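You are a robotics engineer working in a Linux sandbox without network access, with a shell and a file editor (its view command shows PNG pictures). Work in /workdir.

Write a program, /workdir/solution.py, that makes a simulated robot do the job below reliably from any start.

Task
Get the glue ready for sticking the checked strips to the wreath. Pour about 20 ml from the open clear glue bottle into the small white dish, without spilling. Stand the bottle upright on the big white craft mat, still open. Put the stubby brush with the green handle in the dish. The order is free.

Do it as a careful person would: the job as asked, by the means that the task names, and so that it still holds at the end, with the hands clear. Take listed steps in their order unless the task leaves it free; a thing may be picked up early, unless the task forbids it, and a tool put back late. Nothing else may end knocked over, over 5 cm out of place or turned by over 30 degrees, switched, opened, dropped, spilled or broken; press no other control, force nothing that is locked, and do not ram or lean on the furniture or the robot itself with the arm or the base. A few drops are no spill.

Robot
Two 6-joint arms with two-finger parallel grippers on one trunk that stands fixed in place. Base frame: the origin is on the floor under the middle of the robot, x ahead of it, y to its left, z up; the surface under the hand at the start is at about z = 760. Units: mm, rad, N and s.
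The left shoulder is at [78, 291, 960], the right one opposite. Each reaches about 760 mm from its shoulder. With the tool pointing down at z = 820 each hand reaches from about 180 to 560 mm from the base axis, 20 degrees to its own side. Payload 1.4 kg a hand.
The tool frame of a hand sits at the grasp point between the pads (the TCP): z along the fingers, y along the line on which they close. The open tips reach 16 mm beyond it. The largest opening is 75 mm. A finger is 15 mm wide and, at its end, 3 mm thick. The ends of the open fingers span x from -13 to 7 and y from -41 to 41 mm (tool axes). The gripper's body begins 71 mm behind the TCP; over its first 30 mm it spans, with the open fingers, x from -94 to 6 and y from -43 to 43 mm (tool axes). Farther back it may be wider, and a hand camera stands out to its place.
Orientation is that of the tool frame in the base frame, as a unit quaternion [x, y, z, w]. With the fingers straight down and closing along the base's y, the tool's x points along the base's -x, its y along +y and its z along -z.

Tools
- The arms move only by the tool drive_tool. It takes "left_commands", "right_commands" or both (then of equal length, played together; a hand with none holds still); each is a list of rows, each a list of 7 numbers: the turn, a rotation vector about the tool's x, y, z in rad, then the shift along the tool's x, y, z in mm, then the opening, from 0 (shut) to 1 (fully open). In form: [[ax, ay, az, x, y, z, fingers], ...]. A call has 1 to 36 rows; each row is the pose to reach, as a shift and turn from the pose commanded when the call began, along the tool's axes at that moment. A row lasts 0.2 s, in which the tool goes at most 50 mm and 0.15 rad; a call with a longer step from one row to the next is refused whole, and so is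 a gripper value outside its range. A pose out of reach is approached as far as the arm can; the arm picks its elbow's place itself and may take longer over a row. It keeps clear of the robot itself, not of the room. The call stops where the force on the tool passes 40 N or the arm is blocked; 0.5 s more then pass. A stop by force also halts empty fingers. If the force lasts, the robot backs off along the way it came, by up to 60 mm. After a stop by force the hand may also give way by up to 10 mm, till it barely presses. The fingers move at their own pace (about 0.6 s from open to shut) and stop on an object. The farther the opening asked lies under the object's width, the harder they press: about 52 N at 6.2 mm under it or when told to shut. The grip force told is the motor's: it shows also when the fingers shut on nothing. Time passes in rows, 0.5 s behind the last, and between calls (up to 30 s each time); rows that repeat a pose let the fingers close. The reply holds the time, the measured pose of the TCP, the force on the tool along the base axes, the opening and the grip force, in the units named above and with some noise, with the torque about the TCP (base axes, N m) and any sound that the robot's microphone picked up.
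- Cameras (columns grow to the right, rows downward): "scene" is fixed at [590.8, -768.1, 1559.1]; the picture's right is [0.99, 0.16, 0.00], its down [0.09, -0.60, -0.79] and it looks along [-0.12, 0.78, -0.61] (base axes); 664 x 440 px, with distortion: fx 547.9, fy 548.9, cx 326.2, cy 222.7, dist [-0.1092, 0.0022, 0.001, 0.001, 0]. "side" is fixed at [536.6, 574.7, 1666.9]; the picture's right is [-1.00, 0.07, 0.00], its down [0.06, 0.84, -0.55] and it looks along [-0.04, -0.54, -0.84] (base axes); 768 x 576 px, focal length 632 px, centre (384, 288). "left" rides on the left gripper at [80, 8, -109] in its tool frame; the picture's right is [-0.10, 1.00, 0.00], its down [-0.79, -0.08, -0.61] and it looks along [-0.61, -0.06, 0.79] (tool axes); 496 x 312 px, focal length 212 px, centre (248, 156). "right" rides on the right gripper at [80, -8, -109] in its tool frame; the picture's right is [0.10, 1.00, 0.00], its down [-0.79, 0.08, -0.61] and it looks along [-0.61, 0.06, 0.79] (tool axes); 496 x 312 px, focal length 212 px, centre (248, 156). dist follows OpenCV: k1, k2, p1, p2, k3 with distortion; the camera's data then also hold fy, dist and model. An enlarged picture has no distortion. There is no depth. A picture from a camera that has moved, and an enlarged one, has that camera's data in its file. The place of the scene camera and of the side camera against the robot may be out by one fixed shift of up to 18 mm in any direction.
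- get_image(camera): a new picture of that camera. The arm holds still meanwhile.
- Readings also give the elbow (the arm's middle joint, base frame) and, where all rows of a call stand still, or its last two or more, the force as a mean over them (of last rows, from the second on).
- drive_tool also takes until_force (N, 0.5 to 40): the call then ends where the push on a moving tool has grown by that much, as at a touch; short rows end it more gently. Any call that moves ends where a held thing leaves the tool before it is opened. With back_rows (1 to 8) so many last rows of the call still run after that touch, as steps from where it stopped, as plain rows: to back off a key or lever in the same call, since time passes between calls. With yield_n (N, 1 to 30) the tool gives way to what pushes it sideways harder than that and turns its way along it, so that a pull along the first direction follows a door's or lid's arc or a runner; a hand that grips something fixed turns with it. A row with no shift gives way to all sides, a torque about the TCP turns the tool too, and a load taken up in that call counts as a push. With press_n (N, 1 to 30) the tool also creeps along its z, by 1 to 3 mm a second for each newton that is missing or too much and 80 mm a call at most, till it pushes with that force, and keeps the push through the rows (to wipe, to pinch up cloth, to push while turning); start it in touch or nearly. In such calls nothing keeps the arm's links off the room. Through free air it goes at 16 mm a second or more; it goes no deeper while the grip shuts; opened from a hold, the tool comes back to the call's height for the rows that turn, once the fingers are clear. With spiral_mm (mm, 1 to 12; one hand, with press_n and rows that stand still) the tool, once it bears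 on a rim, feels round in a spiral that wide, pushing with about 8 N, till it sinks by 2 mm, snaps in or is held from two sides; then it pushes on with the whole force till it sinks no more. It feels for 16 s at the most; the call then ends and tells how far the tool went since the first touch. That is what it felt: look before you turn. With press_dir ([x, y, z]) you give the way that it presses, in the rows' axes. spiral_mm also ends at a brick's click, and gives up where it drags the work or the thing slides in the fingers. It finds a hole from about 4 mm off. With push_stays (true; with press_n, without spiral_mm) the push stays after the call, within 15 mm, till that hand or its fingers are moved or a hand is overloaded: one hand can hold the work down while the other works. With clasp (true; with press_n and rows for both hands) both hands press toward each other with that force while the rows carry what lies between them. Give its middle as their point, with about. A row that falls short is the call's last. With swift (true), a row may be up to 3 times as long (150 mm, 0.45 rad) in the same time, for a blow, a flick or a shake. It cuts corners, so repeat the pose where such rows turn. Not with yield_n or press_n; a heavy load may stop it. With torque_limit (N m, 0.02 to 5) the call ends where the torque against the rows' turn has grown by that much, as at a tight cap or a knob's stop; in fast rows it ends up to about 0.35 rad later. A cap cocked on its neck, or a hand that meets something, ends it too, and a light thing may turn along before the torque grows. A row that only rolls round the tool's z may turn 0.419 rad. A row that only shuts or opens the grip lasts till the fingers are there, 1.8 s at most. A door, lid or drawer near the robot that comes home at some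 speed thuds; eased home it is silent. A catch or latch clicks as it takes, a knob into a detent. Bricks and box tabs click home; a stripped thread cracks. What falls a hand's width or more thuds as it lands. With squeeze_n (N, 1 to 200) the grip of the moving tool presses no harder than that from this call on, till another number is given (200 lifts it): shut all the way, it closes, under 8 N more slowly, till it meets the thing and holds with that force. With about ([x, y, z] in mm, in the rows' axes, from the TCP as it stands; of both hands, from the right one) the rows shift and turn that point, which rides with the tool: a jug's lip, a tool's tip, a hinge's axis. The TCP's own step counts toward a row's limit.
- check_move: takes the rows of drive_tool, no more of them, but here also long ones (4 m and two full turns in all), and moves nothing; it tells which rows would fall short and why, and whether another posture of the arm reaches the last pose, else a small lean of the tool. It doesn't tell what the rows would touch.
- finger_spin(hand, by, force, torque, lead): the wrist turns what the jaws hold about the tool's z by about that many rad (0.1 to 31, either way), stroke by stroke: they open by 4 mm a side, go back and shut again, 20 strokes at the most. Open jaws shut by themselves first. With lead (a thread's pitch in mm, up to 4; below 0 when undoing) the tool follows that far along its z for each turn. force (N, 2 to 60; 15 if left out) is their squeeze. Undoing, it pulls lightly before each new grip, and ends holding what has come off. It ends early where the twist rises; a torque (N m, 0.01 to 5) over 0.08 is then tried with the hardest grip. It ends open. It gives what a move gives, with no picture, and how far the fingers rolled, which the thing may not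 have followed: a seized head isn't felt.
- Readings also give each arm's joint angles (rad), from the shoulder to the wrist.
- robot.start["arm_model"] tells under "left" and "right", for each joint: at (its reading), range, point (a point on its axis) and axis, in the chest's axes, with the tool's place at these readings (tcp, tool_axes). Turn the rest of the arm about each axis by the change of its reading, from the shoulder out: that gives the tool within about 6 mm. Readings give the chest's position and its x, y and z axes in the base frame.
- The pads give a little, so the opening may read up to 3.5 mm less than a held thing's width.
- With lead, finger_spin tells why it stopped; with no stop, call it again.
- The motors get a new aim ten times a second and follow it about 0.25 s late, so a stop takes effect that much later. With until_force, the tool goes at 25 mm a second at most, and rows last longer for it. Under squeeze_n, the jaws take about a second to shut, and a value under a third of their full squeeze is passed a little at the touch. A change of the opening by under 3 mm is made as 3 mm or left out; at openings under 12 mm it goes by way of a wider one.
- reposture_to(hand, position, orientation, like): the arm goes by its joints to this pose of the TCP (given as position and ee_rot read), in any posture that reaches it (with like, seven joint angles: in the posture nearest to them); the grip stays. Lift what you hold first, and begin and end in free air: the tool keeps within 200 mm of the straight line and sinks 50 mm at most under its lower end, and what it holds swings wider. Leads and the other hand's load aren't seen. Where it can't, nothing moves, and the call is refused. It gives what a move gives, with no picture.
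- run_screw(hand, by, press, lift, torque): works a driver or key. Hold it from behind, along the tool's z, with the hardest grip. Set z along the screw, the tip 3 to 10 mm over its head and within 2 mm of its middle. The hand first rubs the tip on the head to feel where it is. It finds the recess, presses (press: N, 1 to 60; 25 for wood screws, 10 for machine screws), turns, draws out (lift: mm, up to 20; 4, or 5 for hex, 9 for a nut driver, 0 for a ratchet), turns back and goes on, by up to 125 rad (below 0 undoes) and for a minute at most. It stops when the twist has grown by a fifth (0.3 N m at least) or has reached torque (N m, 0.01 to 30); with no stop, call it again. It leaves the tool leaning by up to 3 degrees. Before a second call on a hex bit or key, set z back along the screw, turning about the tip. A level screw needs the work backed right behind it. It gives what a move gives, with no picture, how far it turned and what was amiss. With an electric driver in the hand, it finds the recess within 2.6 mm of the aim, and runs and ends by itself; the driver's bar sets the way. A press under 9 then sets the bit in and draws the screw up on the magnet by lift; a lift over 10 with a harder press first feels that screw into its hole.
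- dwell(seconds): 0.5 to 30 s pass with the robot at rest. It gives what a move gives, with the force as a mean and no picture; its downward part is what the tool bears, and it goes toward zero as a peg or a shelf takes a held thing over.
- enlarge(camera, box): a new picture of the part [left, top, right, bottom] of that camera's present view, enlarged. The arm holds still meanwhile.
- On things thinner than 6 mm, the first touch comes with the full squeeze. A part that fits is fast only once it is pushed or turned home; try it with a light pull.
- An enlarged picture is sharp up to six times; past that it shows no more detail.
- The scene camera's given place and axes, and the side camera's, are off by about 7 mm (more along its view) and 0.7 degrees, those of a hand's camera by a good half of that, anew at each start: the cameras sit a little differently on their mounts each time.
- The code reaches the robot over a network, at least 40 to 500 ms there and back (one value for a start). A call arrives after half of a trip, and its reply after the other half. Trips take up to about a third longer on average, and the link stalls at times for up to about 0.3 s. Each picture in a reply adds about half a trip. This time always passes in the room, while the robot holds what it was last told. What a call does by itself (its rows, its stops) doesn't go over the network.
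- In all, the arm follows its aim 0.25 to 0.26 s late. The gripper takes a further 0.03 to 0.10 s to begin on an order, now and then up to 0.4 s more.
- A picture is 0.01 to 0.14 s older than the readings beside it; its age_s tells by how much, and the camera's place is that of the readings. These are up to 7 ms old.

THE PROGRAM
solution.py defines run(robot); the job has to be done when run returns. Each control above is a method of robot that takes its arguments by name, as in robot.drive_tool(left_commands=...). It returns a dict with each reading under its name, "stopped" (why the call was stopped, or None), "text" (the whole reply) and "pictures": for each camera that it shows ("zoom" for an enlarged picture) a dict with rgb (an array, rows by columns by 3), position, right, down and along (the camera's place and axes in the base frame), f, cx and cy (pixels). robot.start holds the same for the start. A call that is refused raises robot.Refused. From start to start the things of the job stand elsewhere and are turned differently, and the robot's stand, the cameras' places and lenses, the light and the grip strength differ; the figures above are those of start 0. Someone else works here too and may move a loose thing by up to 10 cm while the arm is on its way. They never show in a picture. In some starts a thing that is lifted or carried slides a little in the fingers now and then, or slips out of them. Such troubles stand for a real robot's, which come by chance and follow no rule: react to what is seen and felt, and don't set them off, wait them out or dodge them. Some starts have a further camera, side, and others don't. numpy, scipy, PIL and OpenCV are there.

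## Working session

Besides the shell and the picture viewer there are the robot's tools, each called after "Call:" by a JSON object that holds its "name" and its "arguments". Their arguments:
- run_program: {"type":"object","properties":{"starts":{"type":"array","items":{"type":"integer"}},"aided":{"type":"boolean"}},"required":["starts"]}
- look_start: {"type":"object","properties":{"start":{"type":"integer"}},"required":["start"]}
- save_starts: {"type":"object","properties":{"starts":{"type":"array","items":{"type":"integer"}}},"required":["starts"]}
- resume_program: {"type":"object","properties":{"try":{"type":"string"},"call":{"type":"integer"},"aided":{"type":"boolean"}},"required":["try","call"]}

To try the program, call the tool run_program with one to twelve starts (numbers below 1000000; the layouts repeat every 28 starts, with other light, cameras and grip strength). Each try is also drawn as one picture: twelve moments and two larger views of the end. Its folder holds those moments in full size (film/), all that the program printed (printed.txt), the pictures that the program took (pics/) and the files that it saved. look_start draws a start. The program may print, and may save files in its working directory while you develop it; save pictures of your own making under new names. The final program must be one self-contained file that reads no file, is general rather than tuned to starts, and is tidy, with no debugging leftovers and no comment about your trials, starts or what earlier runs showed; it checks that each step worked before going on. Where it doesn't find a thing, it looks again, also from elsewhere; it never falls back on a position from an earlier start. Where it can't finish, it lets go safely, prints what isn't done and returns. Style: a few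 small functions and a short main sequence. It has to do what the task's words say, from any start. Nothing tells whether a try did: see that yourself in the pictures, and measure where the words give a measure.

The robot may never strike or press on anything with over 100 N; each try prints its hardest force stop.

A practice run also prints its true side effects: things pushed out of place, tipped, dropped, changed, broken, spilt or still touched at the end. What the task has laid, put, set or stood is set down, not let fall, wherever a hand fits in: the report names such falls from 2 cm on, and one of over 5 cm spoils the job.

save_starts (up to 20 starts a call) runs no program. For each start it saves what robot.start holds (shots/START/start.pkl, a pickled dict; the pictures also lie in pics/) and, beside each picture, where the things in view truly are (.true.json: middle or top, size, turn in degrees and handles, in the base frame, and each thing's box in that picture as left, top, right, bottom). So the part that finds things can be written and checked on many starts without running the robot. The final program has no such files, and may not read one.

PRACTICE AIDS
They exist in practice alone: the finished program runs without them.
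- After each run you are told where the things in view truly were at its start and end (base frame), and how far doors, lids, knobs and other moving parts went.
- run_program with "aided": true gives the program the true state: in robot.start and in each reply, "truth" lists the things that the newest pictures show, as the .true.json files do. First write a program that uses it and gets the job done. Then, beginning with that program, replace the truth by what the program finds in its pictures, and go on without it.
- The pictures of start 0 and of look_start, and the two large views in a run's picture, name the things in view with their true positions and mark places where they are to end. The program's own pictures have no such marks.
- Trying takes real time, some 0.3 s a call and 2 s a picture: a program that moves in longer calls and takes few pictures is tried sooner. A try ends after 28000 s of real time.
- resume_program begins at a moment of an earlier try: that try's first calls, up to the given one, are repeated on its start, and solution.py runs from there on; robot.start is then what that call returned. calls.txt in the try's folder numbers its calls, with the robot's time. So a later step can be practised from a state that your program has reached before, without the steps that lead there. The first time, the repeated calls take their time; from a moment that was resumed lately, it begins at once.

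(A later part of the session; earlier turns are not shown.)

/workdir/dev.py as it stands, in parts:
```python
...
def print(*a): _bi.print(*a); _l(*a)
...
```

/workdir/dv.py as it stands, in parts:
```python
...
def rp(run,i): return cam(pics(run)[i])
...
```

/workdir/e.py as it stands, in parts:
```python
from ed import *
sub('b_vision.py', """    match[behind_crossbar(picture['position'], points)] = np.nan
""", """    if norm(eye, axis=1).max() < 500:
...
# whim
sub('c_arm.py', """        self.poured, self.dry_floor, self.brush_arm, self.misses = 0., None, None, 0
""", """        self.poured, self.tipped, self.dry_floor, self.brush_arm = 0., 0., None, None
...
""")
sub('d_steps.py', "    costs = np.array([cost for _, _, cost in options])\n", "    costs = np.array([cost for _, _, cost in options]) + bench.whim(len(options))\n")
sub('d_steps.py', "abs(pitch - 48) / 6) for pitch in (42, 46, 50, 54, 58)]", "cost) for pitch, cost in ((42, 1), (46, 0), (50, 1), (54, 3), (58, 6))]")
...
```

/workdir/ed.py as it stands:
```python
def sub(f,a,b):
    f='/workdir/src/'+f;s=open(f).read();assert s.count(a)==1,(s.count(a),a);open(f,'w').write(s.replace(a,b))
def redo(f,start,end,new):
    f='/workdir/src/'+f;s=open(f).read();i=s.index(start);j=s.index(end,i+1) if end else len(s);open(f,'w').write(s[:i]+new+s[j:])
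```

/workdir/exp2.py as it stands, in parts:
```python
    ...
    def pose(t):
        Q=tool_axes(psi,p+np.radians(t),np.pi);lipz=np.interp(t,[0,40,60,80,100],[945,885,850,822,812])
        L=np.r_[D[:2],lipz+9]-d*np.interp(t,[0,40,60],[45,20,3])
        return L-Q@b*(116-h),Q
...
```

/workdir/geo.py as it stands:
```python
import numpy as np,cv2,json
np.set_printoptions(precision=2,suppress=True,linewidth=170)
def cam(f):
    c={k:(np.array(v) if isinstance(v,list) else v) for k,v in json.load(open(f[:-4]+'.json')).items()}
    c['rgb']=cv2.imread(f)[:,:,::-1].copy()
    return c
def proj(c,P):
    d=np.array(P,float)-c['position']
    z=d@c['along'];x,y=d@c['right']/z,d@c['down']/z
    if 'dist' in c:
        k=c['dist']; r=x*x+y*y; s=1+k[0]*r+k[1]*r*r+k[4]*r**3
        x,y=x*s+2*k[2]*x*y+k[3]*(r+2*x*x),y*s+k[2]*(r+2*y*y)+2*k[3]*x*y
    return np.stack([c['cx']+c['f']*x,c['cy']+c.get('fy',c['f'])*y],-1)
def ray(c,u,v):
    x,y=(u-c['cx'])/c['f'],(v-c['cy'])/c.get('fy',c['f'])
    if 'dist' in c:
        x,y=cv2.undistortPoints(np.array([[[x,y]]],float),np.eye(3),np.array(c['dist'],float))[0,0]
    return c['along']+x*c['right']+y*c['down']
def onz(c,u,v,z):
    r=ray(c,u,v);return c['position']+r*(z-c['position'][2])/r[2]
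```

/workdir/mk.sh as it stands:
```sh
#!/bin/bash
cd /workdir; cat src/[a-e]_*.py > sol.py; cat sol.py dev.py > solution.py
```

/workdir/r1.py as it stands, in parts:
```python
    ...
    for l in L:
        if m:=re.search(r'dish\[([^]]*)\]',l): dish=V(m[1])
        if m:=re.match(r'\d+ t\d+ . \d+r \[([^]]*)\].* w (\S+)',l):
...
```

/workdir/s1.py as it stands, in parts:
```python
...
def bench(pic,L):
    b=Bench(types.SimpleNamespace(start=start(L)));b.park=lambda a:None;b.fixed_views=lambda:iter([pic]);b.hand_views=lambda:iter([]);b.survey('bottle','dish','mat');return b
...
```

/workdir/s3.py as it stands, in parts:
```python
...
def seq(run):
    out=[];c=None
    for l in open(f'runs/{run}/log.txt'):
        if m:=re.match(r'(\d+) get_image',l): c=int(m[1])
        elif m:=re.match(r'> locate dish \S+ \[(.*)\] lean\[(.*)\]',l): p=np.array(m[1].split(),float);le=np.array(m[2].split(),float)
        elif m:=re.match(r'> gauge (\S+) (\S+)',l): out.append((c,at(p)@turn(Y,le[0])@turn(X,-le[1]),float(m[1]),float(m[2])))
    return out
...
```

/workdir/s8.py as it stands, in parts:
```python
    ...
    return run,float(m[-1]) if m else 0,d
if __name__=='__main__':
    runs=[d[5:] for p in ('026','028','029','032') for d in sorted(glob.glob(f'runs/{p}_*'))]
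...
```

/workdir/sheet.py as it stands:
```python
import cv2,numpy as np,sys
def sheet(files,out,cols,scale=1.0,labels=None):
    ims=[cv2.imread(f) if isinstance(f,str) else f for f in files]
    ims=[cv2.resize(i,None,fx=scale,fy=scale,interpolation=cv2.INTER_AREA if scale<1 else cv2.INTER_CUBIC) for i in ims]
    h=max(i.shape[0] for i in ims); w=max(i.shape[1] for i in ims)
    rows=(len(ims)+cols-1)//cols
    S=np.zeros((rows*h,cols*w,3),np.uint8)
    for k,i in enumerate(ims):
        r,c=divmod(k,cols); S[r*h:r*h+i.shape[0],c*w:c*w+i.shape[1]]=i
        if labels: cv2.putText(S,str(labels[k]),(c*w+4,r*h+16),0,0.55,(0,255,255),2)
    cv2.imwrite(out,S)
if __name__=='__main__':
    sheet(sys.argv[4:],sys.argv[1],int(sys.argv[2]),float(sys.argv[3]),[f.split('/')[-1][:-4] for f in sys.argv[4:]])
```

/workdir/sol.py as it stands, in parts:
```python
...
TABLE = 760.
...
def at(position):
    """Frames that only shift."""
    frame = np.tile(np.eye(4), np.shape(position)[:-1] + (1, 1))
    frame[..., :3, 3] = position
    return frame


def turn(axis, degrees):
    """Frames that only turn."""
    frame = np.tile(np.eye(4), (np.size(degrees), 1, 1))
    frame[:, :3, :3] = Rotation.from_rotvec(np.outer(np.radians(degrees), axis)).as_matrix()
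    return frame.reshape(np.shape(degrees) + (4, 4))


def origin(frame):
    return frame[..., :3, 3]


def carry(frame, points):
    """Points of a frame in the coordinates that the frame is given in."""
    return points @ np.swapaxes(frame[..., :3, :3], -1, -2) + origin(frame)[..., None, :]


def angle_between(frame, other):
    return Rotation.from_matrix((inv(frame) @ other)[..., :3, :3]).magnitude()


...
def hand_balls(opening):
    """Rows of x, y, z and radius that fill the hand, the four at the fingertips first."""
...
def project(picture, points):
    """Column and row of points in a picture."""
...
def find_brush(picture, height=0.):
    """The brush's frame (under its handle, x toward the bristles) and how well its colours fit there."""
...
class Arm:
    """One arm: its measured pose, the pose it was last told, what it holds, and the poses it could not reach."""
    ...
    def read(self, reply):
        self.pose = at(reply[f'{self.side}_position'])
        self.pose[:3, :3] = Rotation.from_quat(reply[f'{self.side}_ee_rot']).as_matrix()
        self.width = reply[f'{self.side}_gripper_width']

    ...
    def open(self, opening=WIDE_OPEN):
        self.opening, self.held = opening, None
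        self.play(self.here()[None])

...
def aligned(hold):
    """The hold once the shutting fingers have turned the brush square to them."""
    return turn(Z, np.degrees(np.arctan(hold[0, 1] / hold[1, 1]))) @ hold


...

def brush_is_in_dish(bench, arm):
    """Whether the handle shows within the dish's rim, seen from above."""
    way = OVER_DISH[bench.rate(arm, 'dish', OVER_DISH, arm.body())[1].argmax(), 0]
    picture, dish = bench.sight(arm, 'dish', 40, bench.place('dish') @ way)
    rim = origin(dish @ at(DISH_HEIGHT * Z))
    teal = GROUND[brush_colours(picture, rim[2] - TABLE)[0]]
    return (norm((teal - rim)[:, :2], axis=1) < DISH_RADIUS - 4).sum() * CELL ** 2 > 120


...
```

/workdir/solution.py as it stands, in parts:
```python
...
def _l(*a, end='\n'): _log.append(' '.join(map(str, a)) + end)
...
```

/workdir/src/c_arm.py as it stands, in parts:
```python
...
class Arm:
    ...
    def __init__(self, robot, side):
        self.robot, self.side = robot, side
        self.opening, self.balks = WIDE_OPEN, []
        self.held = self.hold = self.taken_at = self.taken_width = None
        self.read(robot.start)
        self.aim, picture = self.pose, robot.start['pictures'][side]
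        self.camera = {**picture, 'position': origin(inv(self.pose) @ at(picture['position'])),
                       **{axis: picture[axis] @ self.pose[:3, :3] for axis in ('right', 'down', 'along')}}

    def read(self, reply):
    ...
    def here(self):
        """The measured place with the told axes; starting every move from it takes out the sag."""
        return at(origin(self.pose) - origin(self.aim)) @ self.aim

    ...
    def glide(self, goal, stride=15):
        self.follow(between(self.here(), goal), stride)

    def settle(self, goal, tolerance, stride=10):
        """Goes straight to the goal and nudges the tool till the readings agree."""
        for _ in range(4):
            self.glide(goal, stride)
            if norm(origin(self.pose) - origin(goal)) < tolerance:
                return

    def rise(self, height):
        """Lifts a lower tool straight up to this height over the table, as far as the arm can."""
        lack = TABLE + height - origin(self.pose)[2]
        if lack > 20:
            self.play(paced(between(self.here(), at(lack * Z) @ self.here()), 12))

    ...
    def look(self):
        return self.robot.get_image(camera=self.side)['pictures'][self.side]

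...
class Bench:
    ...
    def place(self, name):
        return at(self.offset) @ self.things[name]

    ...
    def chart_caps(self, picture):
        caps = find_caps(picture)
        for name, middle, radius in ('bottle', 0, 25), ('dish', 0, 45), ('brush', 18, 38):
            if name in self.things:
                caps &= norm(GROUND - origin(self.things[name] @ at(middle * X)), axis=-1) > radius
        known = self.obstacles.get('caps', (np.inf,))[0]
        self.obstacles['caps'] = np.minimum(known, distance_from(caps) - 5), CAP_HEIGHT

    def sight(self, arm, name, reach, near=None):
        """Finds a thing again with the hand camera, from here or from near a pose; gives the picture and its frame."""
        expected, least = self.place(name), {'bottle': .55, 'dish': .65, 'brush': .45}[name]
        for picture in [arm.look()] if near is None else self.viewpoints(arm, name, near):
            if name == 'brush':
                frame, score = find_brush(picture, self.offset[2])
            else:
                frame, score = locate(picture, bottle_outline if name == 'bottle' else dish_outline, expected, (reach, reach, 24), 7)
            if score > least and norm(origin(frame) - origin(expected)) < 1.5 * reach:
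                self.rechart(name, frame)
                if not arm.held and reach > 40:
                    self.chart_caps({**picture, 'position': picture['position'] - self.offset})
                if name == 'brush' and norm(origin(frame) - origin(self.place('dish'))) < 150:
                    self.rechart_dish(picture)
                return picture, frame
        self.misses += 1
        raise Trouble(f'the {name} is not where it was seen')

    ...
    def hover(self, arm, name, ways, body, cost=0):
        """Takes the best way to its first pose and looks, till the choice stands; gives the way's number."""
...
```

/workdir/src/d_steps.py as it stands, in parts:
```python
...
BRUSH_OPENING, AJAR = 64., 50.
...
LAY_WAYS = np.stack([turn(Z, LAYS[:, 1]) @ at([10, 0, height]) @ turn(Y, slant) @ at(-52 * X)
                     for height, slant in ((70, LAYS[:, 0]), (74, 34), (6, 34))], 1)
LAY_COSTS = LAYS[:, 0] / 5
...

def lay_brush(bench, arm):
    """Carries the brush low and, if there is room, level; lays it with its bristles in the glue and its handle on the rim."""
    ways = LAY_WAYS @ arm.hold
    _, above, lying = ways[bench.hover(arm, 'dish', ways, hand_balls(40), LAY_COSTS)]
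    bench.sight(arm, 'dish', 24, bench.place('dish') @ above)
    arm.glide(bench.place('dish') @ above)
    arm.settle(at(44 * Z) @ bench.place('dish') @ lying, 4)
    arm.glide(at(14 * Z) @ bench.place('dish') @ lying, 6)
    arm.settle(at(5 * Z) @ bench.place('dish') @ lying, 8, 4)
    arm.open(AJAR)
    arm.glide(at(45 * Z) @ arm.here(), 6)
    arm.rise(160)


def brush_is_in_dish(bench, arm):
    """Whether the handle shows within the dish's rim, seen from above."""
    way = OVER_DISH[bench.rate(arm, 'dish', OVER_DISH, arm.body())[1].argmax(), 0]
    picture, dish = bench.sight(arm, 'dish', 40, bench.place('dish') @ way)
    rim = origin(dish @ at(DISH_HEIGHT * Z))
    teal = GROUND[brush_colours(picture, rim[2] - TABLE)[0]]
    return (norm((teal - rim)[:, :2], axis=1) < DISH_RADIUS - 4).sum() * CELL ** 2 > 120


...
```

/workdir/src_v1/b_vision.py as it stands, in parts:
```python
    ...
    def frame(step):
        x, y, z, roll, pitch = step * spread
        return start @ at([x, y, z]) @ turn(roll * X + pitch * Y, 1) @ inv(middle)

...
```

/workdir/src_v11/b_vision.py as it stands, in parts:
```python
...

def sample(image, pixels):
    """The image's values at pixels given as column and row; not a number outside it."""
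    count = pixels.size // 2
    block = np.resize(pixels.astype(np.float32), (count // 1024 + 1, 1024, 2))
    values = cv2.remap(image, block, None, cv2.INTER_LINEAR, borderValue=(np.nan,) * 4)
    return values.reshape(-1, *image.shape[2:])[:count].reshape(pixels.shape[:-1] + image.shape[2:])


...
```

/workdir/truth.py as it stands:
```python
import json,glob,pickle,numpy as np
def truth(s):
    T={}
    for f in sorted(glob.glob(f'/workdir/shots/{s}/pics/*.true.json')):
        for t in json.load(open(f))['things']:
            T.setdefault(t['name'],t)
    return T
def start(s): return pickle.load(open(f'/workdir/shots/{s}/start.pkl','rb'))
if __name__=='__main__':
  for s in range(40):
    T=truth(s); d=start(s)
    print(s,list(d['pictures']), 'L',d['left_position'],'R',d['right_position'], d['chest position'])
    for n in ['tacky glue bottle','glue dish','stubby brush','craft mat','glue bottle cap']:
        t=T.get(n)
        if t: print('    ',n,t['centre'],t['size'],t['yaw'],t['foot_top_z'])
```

View /workdir/v/a.png

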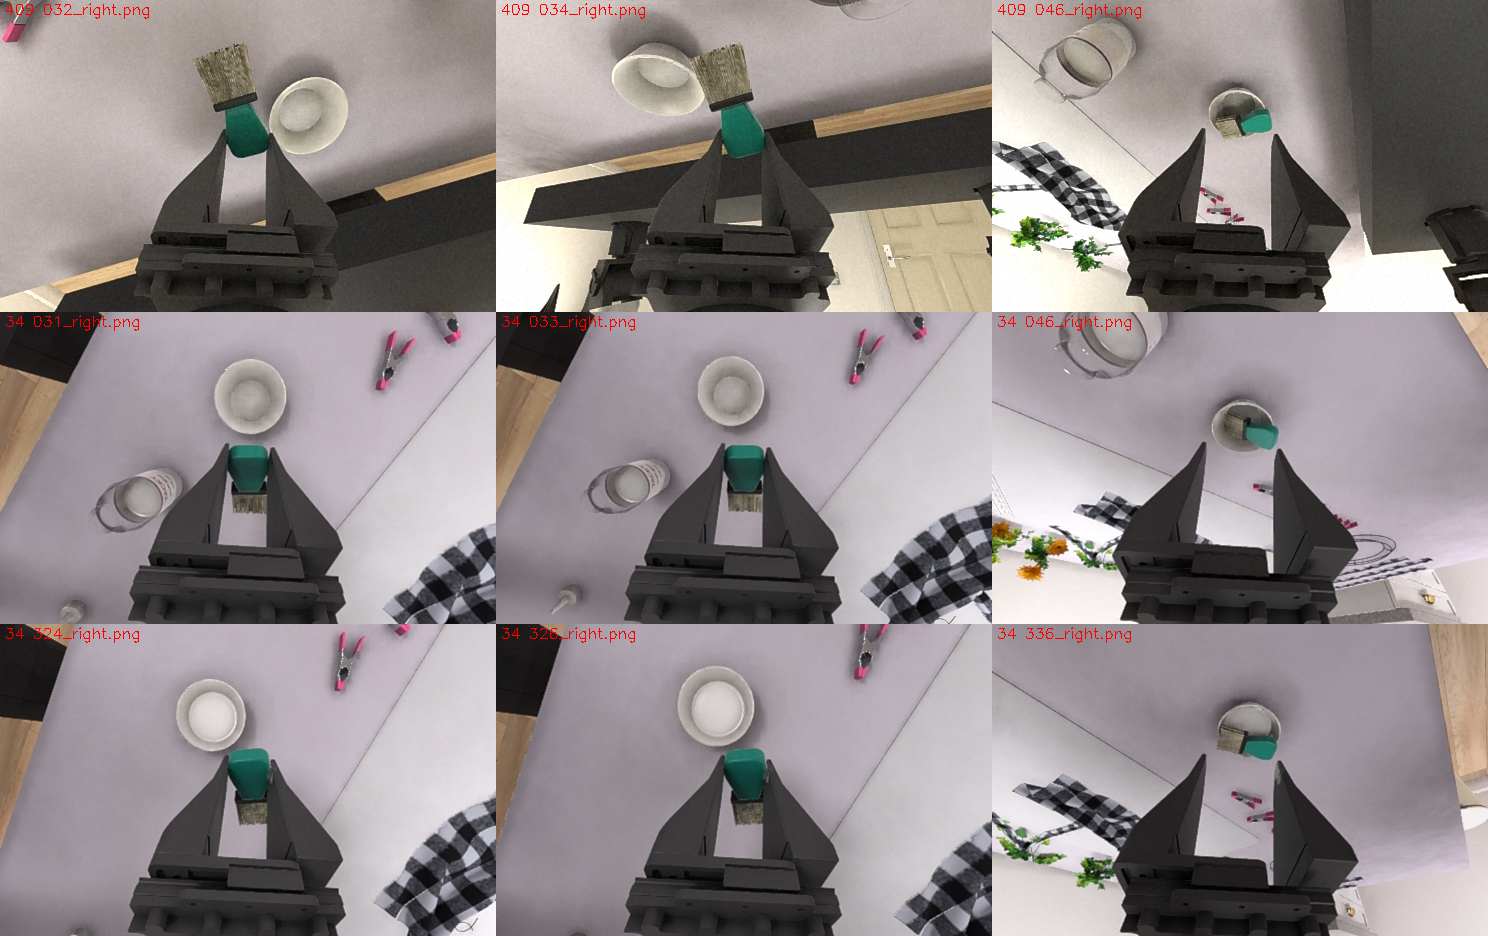

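```bash
cd /workdir; cat dv.py; for d in runs/0{24,25,26,27,28,29,30,31,32,38}_*; do [ -f $d/log.txt ] && grep -o "brush\[[^]]*\]/[-0-9]*/[0-9]*" $d/log.txt | tail -1 | awk -v d=$d '{print d, $3}'; done | sed 's/\].*//' | awk '{c[$2]++; if($2>788) print} END{for(k in c) print k, c[k]}'; cat runs/038_start409/pics/034_right.json | head -c 900
```

```text
from sol import *
from geo import cam
from truth import truth,start
from sheet import sheet
import glob,time,sys
np.set_printoptions(precision=2,suppress=True,linewidth=170)
def pics(run):
    d=glob.glob(f'/workdir/runs/{run}*')[0]
    calls=[int(l.split()[0]) for l in open(d+'/calls.txt') if 'get_image' in l or 'enlarge' in l]
    return dict(zip(calls,sorted(f for f in glob.glob(d+'/pics/*.png') if '/000_' not in f)))
def rp(run,i): return cam(pics(run)[i])
def sp(s,c='scene'): return cam(f'/workdir/shots/{s}/pics/000_{c}.png')
def rgbtop(c,h=2): return np.nan_to_num(sample(c['rgb'][...,::-1].astype(np.float32),project(c,GROUND+h*Z))).astype(np.uint8)
def px(p): return tuple(((np.array(p[:2])-GROUND[0,0,:2])/2)[::-1].astype(int).tolist())
def tilt(F): return np.degrees(F[:2,2])
def draw(pic,outline,F,k=2,text=''):
    im=cv2.resize(pic['rgb'][...,::-1].copy(),None,fx=k,fy=k,interpolation=cv2.INTER_CUBIC)
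    e=(inv(F)@[*pic['position'],1])[:3];away=np.array([[norm(e[:2])]])
    r,h,a=np.concatenate([np.broadcast_arrays(*p,away)[:3] for p in outline(away,e[2])],-1)
    for u in project(pic,carry(F,(r[...,None]*bearing(a+np.arctan2(e[1],e[0]))+h[...,None]*Z)[0])): cv2.circle(im,tuple(((u+.5)*k-.5).round().astype(int).tolist()),1,(0,0,255),-1)
    cv2.putText(im,text,(4,im.shape[0]-8),0,.5,(0,255,0),1)
    return im
runs/028_start33 791
runs/029_start34 795
runs/038_start409 795
767 4
785 58
786 4
791 1
795 2
{"position": [400.5, -25.0, 919.6], "right": [-0.2983, -0.9534, -0.0464], "down": [-0.4057, 0.0826, 0.9103], "along": [-0.864, 0.2903, -0.4114], "f": 211.7, "cx": 248.0, "cy": 156.0, "age_s": 0.03}
```

```bash
cd /workdir; ls shots | wc -l; ls shots | sort -n | tr '\n' ' ' | cut -c1-400; python3 - <<'E'
from dv import *
import pickle
class R: pass
for s in sorted(map(int,[d.split('/')[-1] for d in glob.glob('shots/*')]))[:60:6]:
    r=R();r.start=pickle.load(open(f'shots/{s}/start.pkl','rb'));a=Arm(r,'right');c=a.camera
    print(s,c['position'],c['right'],c['along'],c['f'],c['rgb'].shape)
E
```

```text
79
0 1 2 3 4 5 6 7 8 9 10 11 12 13 14 15 16 17 18 19 20 21 22 23 24 25 26 27 28 29 30 31 32 33 34 35 36 37 38 39 44 51 57 59 60 66 69 70 74 75 77 78 80 82 87 88 91 94 97 102 103 105 106 108 110 115 130 131 133 134 136 143 158 159 161 162 164 171 189 
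0 [  79.38   -6.91 -109.24] [0.1 1.  0. ] [-0.61  0.06  0.79] 211.7 (312, 496, 3)
6 [  81.18   -8.04 -108.63] [0.1 1.  0. ] [-0.61  0.06  0.79] 211.7 (312, 496, 3)
12 [  81.2    -8.25 -108.76] [0.1 1.  0. ] [-0.61  0.06  0.79] 211.7 (312, 496, 3)
18 [  79.76   -7.21 -108.95] [ 0.1  1.  -0. ] [-0.61  0.06  0.79] 211.7 (312, 496, 3)
24 [  79.28   -8.46 -109.3 ] [0.1 1.  0. ] [-0.61  0.06  0.79] 211.7 (312, 496, 3)
30 [  78.81   -6.97 -108.96] [0.1 1.  0. ] [-0.61  0.06  0.79] 211.7 (312, 496, 3)
36 [  79.07   -6.92 -109.15] [0.1 1.  0. ] [-0.61  0.06  0.79] 211.7 (312, 496, 3)
57 [  81.49   -7.21 -108.94] [0.1 1.  0. ] [-0.61  0.06  0.79] 211.7 (312, 496, 3)
74 [  81.1    -8.51 -108.59] [ 0.1  1.  -0. ] [-0.61  0.06  0.79] 211.7 (312, 496, 3)
87 [  78.71   -7.43 -108.72] [ 0.1  1.  -0. ] [-0.61  0.06  0.79] 211.7 (312, 496, 3)
```

```bash
cd /workdir; cat > h1.py <<'E'
from dv import *
import re
def nominal(pic,side):
    s=1 if side=='right' else -1
    al=np.array([-.61,.06*s,.79]);al/=norm(al);r=np.array([.1*s,1,0]);r-=al*(r@al);r/=norm(r)
    return {**pic,'position':np.array([80,-7.7*s,-109.]),'right':r,'down':np.cross(al,r),'along':al}
def moved(p,F): return {**p,'position':origin(F@at(p['position'])),**{a:F[:3,:3]@p[a] for a in('right','down','along')}}
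def cases():
    for d in sorted(glob.glob('runs/0*')):
        run=d[5:]
        if int(run[:3])<26 or not glob.glob(d+'/log.txt'): continue
        L=open(d+'/log.txt').read()
        k=L.rfind('squee=5') if 'squee=5' in L else L.rfind('squee=12')
        m=re.findall(r'hover brush (\w+) \d+ \[([^]]*)\]',L[:k])
        if k<0 or not m or 'brush_is_in_dish' not in L[k:]: continue
        side,p=m[-1];p=np.array(p.split(),float)
        hold=aligned(at([-4.5,0,8])@turn(Z,p[0])@turn(X,p[1])@turn(Y,90+p[2])@turn(Z,p[3])@at([2,0,-10]))
        c=re.findall(r'\n(\d+) get_image',L[k:L.rfind('brush_is_in_dish')])
        if len(c)<2: continue
        b=re.findall(r'brush\[([^]]*)\]/([-0-9]*)/(\d+)',L);dd=re.findall(r'dish\[([^]]*)\]',L)
        if not b: continue
        bp=np.array(b[-1][0].split(),float);dp=np.array(dd[-1].split(),float);d0=np.array(dd[0].split(),float);y=np.radians(float(b[-1][1]))
        yield run,nominal(rp(run,int(c[-2])),side),hold,p,bp[2],(bp-d0)[:2]@[-np.sin(y),np.cos(y)],norm(dp-d0)
if __name__=='__main__':
    ims=[]
    for run,pic,hold,p,z,lat,mv in cases():
        C=at([450,0,TABLE]);P=moved(pic,C@hold)
        F,sc=find_brush(P);R=inv(C)@F
        tip=carry(R,np.array([[45.,0,7]]))[0]
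        print(run,p,f'sc {sc:.2f} org {origin(R)[:2]} yaw {np.degrees(np.arctan2(R[1,0],R[0,0])):.0f} tipy {tip[1]:.1f} | z {z:.0f} lat {lat:.0f} dish moved {mv:.0f}')
        im=pic['rgb'][...,::-1].copy();box=np.array([[-20,-14,7],[54,-15,7],[54,15,7],[-20,14,7]])
        for G,col in (C,(255,0,0)),(F,(0,0,255)): cv2.polylines(im,[project(P,carry(G,box)).round().astype(int)],True,col,1)
        im=im[20:240,170:330].copy();cv2.putText(im,run.replace('_start',':'),(2,12),0,.45,(0,0,255),1);ims.append(im)
    while len(ims)%12: ims.append(ims[0]*0)
    cv2.imwrite('v/a.png',np.vstack([np.hstack(ims[i:i+12]) for i in range(0,len(ims),12)]))
E
python3 h1.py
```

```text
026_start57 [ 0.  0. 85.  0.] sc 0.90 org [ 9.18 -0.03] yaw -2 tipy -1.3 | z 785 lat -1 dish moved 0
026_start59 [ 0.  0. 70.  0.] sc 0.83 org [ 4.01 -3.38] yaw 6 tipy 1.6 | z 785 lat -0 dish moved 0
026_start60 [  0.   0.  85. 180.] sc 0.91 org [-1.11  2.95] yaw -6 tipy -2.1 | z 785 lat 0 dish moved 0
026_start66 [  0.   0.  85. 180.] sc 0.86 org [ 2.65 -5.8 ] yaw 6 tipy -0.8 | z 785 lat -1 dish moved 0
026_start69 [  0.   0.  85. 180.] sc 0.89 org [2.19 1.  ] yaw 11 tipy 9.6 | z 785 lat 2 dish moved 3
026_start70 [  0.   0.  85. 180.] sc 0.97 org [-7.13 -4.07] yaw -3 tipy -6.3 | z 785 lat -0 dish moved 0
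026_start74 [  0.   0.  85. 180.] sc 0.93 org [-3.14 -1.32] yaw 6 tipy 3.7 | z 785 lat -0 dish moved 0
026_start75 [  0.   0. 100. 180.] sc 0.85 org [-3.97  0.76] yaw -15 tipy -10.7 | z 785 lat -5 dish moved 4
026_start77 [ 0.  0. 85.  0.] sc 0.87 org [ 8.3  -2.33] yaw -5 tipy -6.3 | z 785 lat -1 dish moved 0
026_start78 [ 20.   0. 115. 180.] sc 0.00 org [-465.04   -4.  ] yaw -31 tipy -27.3 | z 785 lat -3 dish moved 0
026_start80 [  0.   0. 100.   0.] sc 0.91 org [ 6.25 -2.51] yaw -9 tipy -9.9 | z 767 lat -182 dish moved 0
026_start82 [  0.   0. 100.   0.] sc 0.93 org [3.6  2.89] yaw -6 tipy -1.7 | z 785 lat 0 dish moved 0
028_start14 [  0.   0.  85. 180.] sc 0.92 org [-3.93 -4.64] yaw -4 tipy -8.1 | z 785 lat -1 dish moved 1
028_start33 [ 0.  0. 85.  0.] sc 0.39 org [12.18  2.02] yaw -9 tipy -5.2 | z 791 lat -0 dish moved 1
028_start43 [  0.   0.  85. 180.] sc 0.93 org [-1.01 -4.64] yaw 3 tipy -2.3 | z 785 lat 0 dish moved 1
028_start60 [  0.   0.  85. 180.] sc 0.97 org [-4.04 -1.16] yaw 6 tipy 3.7 | z 785 lat 2 dish moved 1
028_start69 [  0.   0.  85. 180.] sc 0.93 org [-4.71  1.2 ] yaw -4 tipy -1.6 | z 785 lat 2 dish moved 1
028_start74 [ 0.  0. 85.  0.] sc 0.88 org [10.52  0.82] yaw 1 tipy 1.8 | z 785 lat 1 dish moved 0
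028_start75 [  0.   0. 100. 180.] sc 0.84 org [-4.02  1.68] yaw -14 tipy -9.5 | z 785 lat -6 dish moved 5
028_start78 [ 0. -7. 85.  0.] sc 0.88 org [4.97 3.44] yaw -9 tipy -3.9 | z 785 lat -1 dish moved 1
028_start80 [  0.   0. 100.   0.] sc 0.93 org [ 4.43 -1.62] yaw -6 tipy -6.6 | z 785 lat -0 dish moved 1
029_start102 [  0.   0.  85. 180.] sc 0.88 org [-0.9  -0.05] yaw 3 tipy 2.3 | z 785 lat 0 dish moved 0
029_start106 [  0.  -7.  85. 180.] sc 0.84 org [-1.34 -2.73] yaw -5 tipy -6.7 | z 786 lat -8 dish moved 4
029_start108 [ 0.  0. 85.  0.] sc 0.83 org [ 5.02 -1.11] yaw 3 tipy 1.1 | z 785 lat -0 dish moved 0
029_start110 [ 0.  0. 85.  0.] sc 0.88 org [2.86 3.7 ] yaw -4 tipy 0.2 | z 785 lat 1 dish moved 1
029_start33 [ 0.  0. 85.  0.] sc 0.86 org [-1.7   3.28] yaw -6 tipy -1.7 | z 786 lat -4 dish moved 0
029_start34 [ 0.  0. 85.  0.] sc 0.83 org [3.96 2.68] yaw 9 tipy 10.0 | z 795 lat 9 dish moved 0
029_start87 [  0.   0.  85. 180.] sc 0.97 org [ 1.47 -6.94] yaw 3 tipy -4.7 | z 785 lat -1 dish moved 2
029_start88 [  0.   0.  85. 180.] sc 0.84 org [-5.01 -0.06] yaw 3 tipy 2.5 | z 785 lat 0 dish moved 0
029_start91 [ 0.  0. 85.  0.] sc 0.90 org [-2.4   0.81] yaw 3 tipy 3.2 | z 785 lat -0 dish moved 0
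029_start97 [  0.   0.  85. 180.] sc 0.85 org [ 2.14 -0.12] yaw -3 tipy -2.3 | z 785 lat -0 dish moved 0
032_start105 [ 0.  0. 85.  0.] sc 0.86 org [5.31 1.34] yaw -3 tipy -1.3 | z 785 lat 2 dish moved 0
032_start120 [ 0.  0. 85.  0.] sc 0.80 org [14.01  1.34] yaw -6 tipy -3.7 | z 785 lat 0 dish moved 0
032_start122 [  0.   0.  85. 180.] sc 0.89 org [ 2.13 -0.88] yaw 6 tipy 4.1 | z 785 lat 4 dish moved 0
032_start123 [ 0.  0. 85.  0.] sc 0.86 org [7.51 1.47] yaw 1 tipy 2.6 | z 785 lat 1 dish moved 0
032_start126 [  0.   0.  85. 180.] sc 0.95 org [-5.68 -1.82] yaw -4 tipy -4.6 | z 785 lat 0 dish moved 0
032_start130 [  0.   0.  85. 180.] sc 0.94 org [ 1.47 -3.62] yaw 10 tipy 3.9 | z 785 lat 4 dish moved 0
032_start131 [  0.   0. 100. 180.] sc 0.73 org [-4.19  1.87] yaw -14 tipy -9.2 | z 785 lat -3 dish moved 7
032_start34 [  0.   0.  85. 180.] sc 0.87 org [ 3.03 -1.28] yaw 5 tipy 2.8 | z 785 lat 3 dish moved 3
032_start87 [ 0.  0. 70.  0.] sc 0.79 org [-7.69  7.81] yaw -9 tipy 0.6 | z 785 lat -0 dish moved 0
032_start94 [  0.   0.  85. 180.] sc 0.85 org [-0.05  4.95] yaw -6 tipy 0.4 | z 785 lat 2 dish moved 2
038_start14 [ 0.  0. 85.  0.] sc 0.78 org [10.56  3.59] yaw -14 tipy -7.6 | z 785 lat -1 dish moved 0
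038_start33 [ 0.  0. 85.  0.] sc 0.90 org [-4.79  1.88] yaw 6 tipy 6.4 | z 786 lat -2 dish moved 0
038_start34 [ 0.  0. 85.  0.] sc 0.85 org [6.64 2.82] yaw 4 tipy 5.6 | z 785 lat 9 dish moved 9
038_start408 [  0.   0.  85. 180.] sc 0.88 org [1.96 0.66] yaw 6 tipy 5.7 | z 785 lat 2 dish moved 0
038_start409 [-20.   0.  85. 180.] sc 0.89 org [ 2.03 -0.28] yaw 22 tipy 16.9 | z 795 lat 12 dish moved 3
038_start43 [  0.   0. 100. 180.] sc 0.78 org [-3.26 -5.68] yaw 4 tipy -2.2 | z 785 lat 0 dish moved 0
038_start60 [ 0.  0. 85.  0.] sc 0.83 org [ 0.22 -3.3 ] yaw 9 tipy 4.1 | z 785 lat -1 dish moved 0
038_start69 [  0.   0.  85. 180.] sc 0.95 org [-0.3   0.96] yaw 11 tipy 9.7 | z 785 lat 1 dish moved 0
038_start74 [  0.   0.  85. 180.] sc 0.93 org [-2.36  0.68] yaw 5 tipy 4.8 | z 785 lat -0 dish moved 0
038_start78 [  0.  -7.  85. 180.] sc 0.86 org [-1.66 -4.31] yaw 0 tipy -4.3 | z 785 lat 0 dish moved 1
038_start87 [  0.   0. 115. 180.] sc 0.57 org [-4.35 -8.27] yaw -3 tipy -10.5 | z 785 lat -5 dish moved 5
038_start97 [  0.   0.  85. 180.] sc 0.91 org [-2.03  0.86] yaw -6 tipy -4.2 | z 785 lat -0 dish moved 0
```

View /workdir/v/a.png

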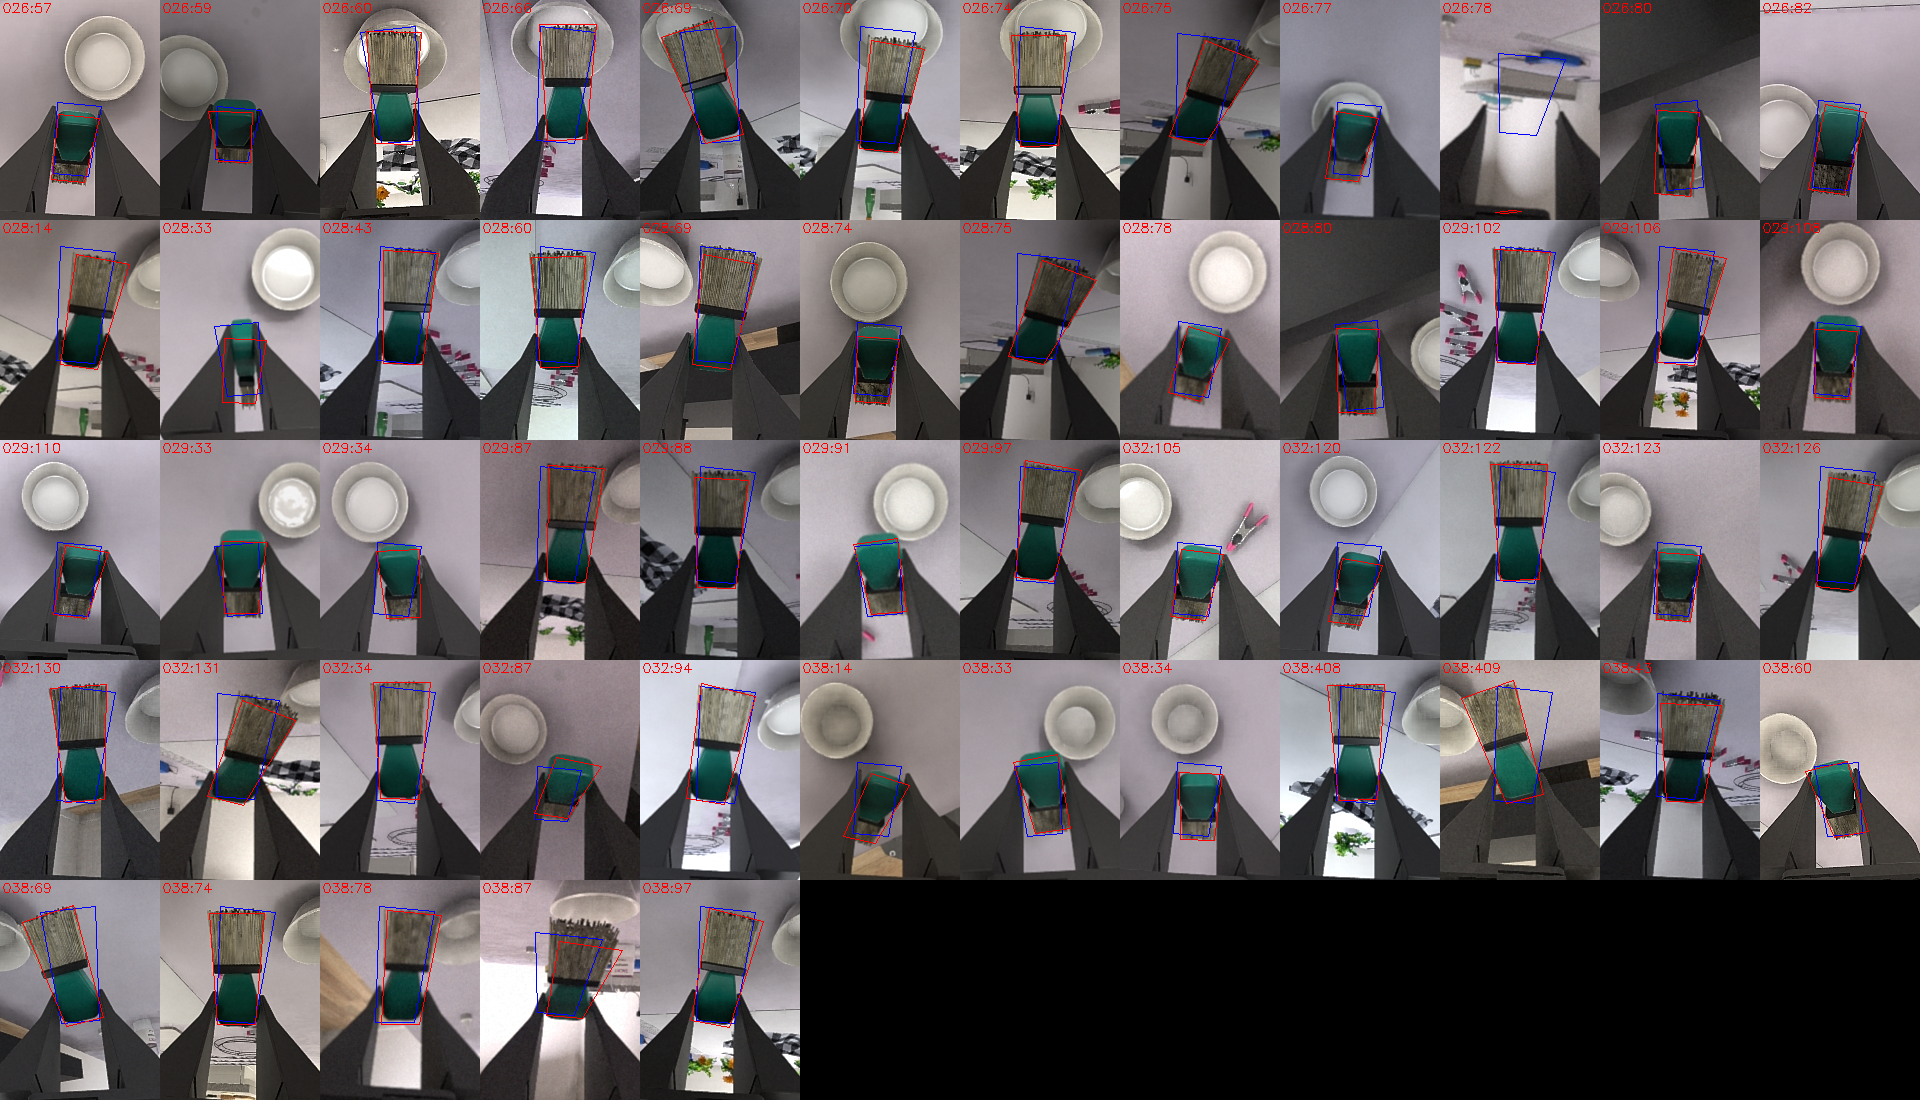

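```bash
cd /workdir; python3 - <<'E'
from ed import *
sub('b_vision.py','''def sample(image, pixels):''','''def carry_camera(frame, picture):
    """A picture whose camera is given in a frame, with that camera in the coordinates that the frame is given in."""
    axes = {axis: frame[:3, :3] @ picture[axis] for axis in ('right', 'down', 'along')}
    return {**picture, **axes, 'position': origin(frame @ at(picture['position']))}


def sample(image, pixels):''')
sub('c_arm.py','''        self.aim, picture = self.pose, robot.start['pictures'][side]
        self.camera = {**picture, 'position': origin(inv(self.pose) @ at(picture['position'])),
                       **{axis: picture[axis] @ self.pose[:3, :3] for axis in ('right', 'down', 'along')}}
''','''        self.aim, self.camera = self.pose, carry_camera(inv(self.pose), robot.start['pictures'][side])
''')
sub('c_arm.py','''self.chart_caps({**picture, 'position': picture['position'] - self.offset})''','''self.chart_caps(carry_camera(at(-self.offset), picture))''')
redo('d_steps.py','def lay_brush','def brush_is_in_dish','''def check_pinch(arm, picture):
    """Corrects the hold on the brush by how far aside and askew the picture shows it between the fingers."""
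    chart = at([450, 0, TABLE])
    seen, score = find_brush(carry_camera(chart @ arm.hold, {**arm.camera, 'rgb': picture['rgb']}))
    error = inv(chart) @ seen
    if score > .55 and norm(origin(error)) < 20 and angle_between(chart, seen) < np.radians(35):
        arm.hold = at(origin(error) * X) @ inv(error) @ arm.hold


def lay_brush(bench, arm):
    """Carries the brush low and, if there is room, level; lays it with its bristles in the glue and its handle on the rim."""
    check_pinch(arm, arm.look())
    _, above, lying = LAY_WAYS[bench.hover(arm, 'dish', LAY_WAYS @ arm.hold, hand_balls(40), LAY_COSTS)]
    check_pinch(arm, bench.sight(arm, 'dish', 24, bench.place('dish') @ above @ arm.hold)[0])
    above, lying = bench.place('dish') @ np.array([above, lying]) @ arm.hold
    arm.glide(above)
    arm.settle(at(44 * Z) @ lying, 4)
    arm.glide(at(14 * Z) @ lying, 6)
    arm.settle(at(5 * Z) @ lying, 8, 4)
    arm.open(AJAR)
    arm.glide(at(45 * Z) @ arm.here(), 6)
    arm.rise(160)


''')
E
cat ed.py; sed -n '/^def take_brush/,/^def put_brush/p' src/d_steps.py; ./mk.sh; cat > h2.py <<'E'
from h1 import *
class A: pass
for run,pic,hold,p,z,lat,mv in list(cases())[-14:]:
    a=A();a.camera=pic;a.hold=hold;out=[]
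    for _ in range(2):
        check_pinch(a,pic);R=hold@inv(a.hold);out.append(f'{origin(R)[:2]} {np.degrees(np.arctan2(R[1,0],R[0,0])):.0f} tip {carry(R,np.array([[45.,0,7]]))[0,1]:.1f}')
    print(run,out)
E
python3 h2.py
```

```text
def sub(f,a,b):
    f='/workdir/src/'+f;s=open(f).read();assert s.count(a)==1,(s.count(a),a);open(f,'w').write(s.replace(a,b))
def redo(f,start,end,new):
    f='/workdir/src/'+f;s=open(f).read();i=s.index(start);j=s.index(end,i+1) if end else len(s);open(f,'w').write(s[:i]+new+s[j:])
def take_brush(bench):
    """Lifts the brush by its handle, gently, and gives the arm that holds it."""
    arm, hold = reach_brush(bench)
    straddle_brush(bench, arm, hold)
    arm.opening = AJAR
    arm.touch_down(25)
    arm.grip('brush', aligned(hold))
    arm.settle(at(60 * Z) @ arm.here(), 20, 8)
    return arm


def check_pinch(arm, picture):
    """Corrects the hold on the brush by how far aside and askew the picture shows it between the fingers."""
    chart = at([450, 0, TABLE])
    seen, score = find_brush(carry_camera(chart @ arm.hold, {**arm.camera, 'rgb': picture['rgb']}))
    error = inv(chart) @ seen
    if score > .55 and norm(origin(error)) < 20 and angle_between(chart, seen) < np.radians(35):
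        arm.hold = at(origin(error) * X) @ inv(error) @ arm.hold


def lay_brush(bench, arm):
    """Carries the brush low and, if there is room, level; lays it with its bristles in the glue and its handle on the rim."""
    check_pinch(arm, arm.look())
    _, above, lying = LAY_WAYS[bench.hover(arm, 'dish', LAY_WAYS @ arm.hold, hand_balls(40), LAY_COSTS)]
    check_pinch(arm, bench.sight(arm, 'dish', 24, bench.place('dish') @ above @ arm.hold)[0])
    above, lying = bench.place('dish') @ np.array([above, lying]) @ arm.hold
    arm.glide(above)
    arm.settle(at(44 * Z) @ lying, 4)
    arm.glide(at(14 * Z) @ lying, 6)
    arm.settle(at(5 * Z) @ lying, 8, 4)
    arm.open(AJAR)
    arm.glide(at(45 * Z) @ arm.here(), 6)
    arm.rise(160)


def brush_is_in_dish(bench, arm):
    """Whether the handle shows within the dish's rim, seen from above."""
    way = OVER_DISH[bench.rate(arm, 'dish', OVER_DISH, arm.body())[1].argmax(), 0]
    picture, dish = bench.sight(arm, 'dish', 40, bench.place('dish') @ way)
    rim = origin(dish @ at(DISH_HEIGHT * Z))
    teal = GROUND[brush_colours(picture, rim[2] - TABLE)[0]]
    return (norm((teal - rim)[:, :2], axis=1) < DISH_RADIUS - 4).sum() * CELL ** 2 > 120


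def put_brush(bench):
032_start87 ['[-0.1   6.58] -9 tip -0.6', '[-0.13  6.4 ] -7 tip 0.9']
032_start94 ['[-0.    4.94] -6 tip 0.4', '[-0.14  3.51] -1 tip 2.4']
038_start14 ['[0.33 6.22] -14 tip -5.0', '[0.42 6.51] -17 tip -6.9']
038_start33 ['[-0.02  2.37] 6 tip 6.9', '[-0.15  3.53] 4 tip 6.8']
038_start34 ['[0.01 2.4 ] 4 tip 5.2', '[0.04 2.12] 6 tip 7.1']
038_start408 ['[0.01 0.44] 6 tip 5.5', '[-0.17  2.15] 2 tip 3.7']
038_start409 ['[ 0.15 -1.05] 22 tip 16.1', '[ 0.51 -1.91] 22 tip 15.2']
038_start43 ['[-0.01 -5.43] 4 tip -2.0', '[-0.1  -4.37] -1 tip -5.5']
038_start60 ['[ 0.   -3.34] 9 tip 4.0', '[ 0.03 -3.51] 10 tip 4.5']
038_start69 ['[-0.01  1.02] 11 tip 9.8', '[-0.02  1.1 ] 14 tip 12.0']
038_start74 ['[-0.01  0.89] 5 tip 5.0', '[ 0.13 -0.69] 8 tip 5.6']
038_start78 ['[ 0.   -4.31] 0 tip -4.3', '[-0.   -4.06] 1 tip -3.0']
038_start87 ['[-0.01 -8.48] -3 tip -10.7', '[ 0.11 -6.13] -4 tip -9.6']
038_start97 ['[-0.01  0.63] -6 tip -4.4', '[-0.04  0.44] -4 tip -2.4']
```

```bash
cd /workdir; ./mk.sh; cat > brushonly.py <<'E'

def pour_glue(bench): pass
def stand_bottle(bench): pass
_pinch = check_pinch
def check_pinch(arm, picture):
    old = arm.hold; _pinch(arm, picture); R = old @ inv(arm.hold)
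    _l('> pinch', f'y {R[1,3]:.1f} yaw {np.degrees(np.arctan2(R[1,0],R[0,0])):.0f}')
E
cat brushonly.py >> solution.py; python3 -c "import solution"
```

```text
(no output)
```

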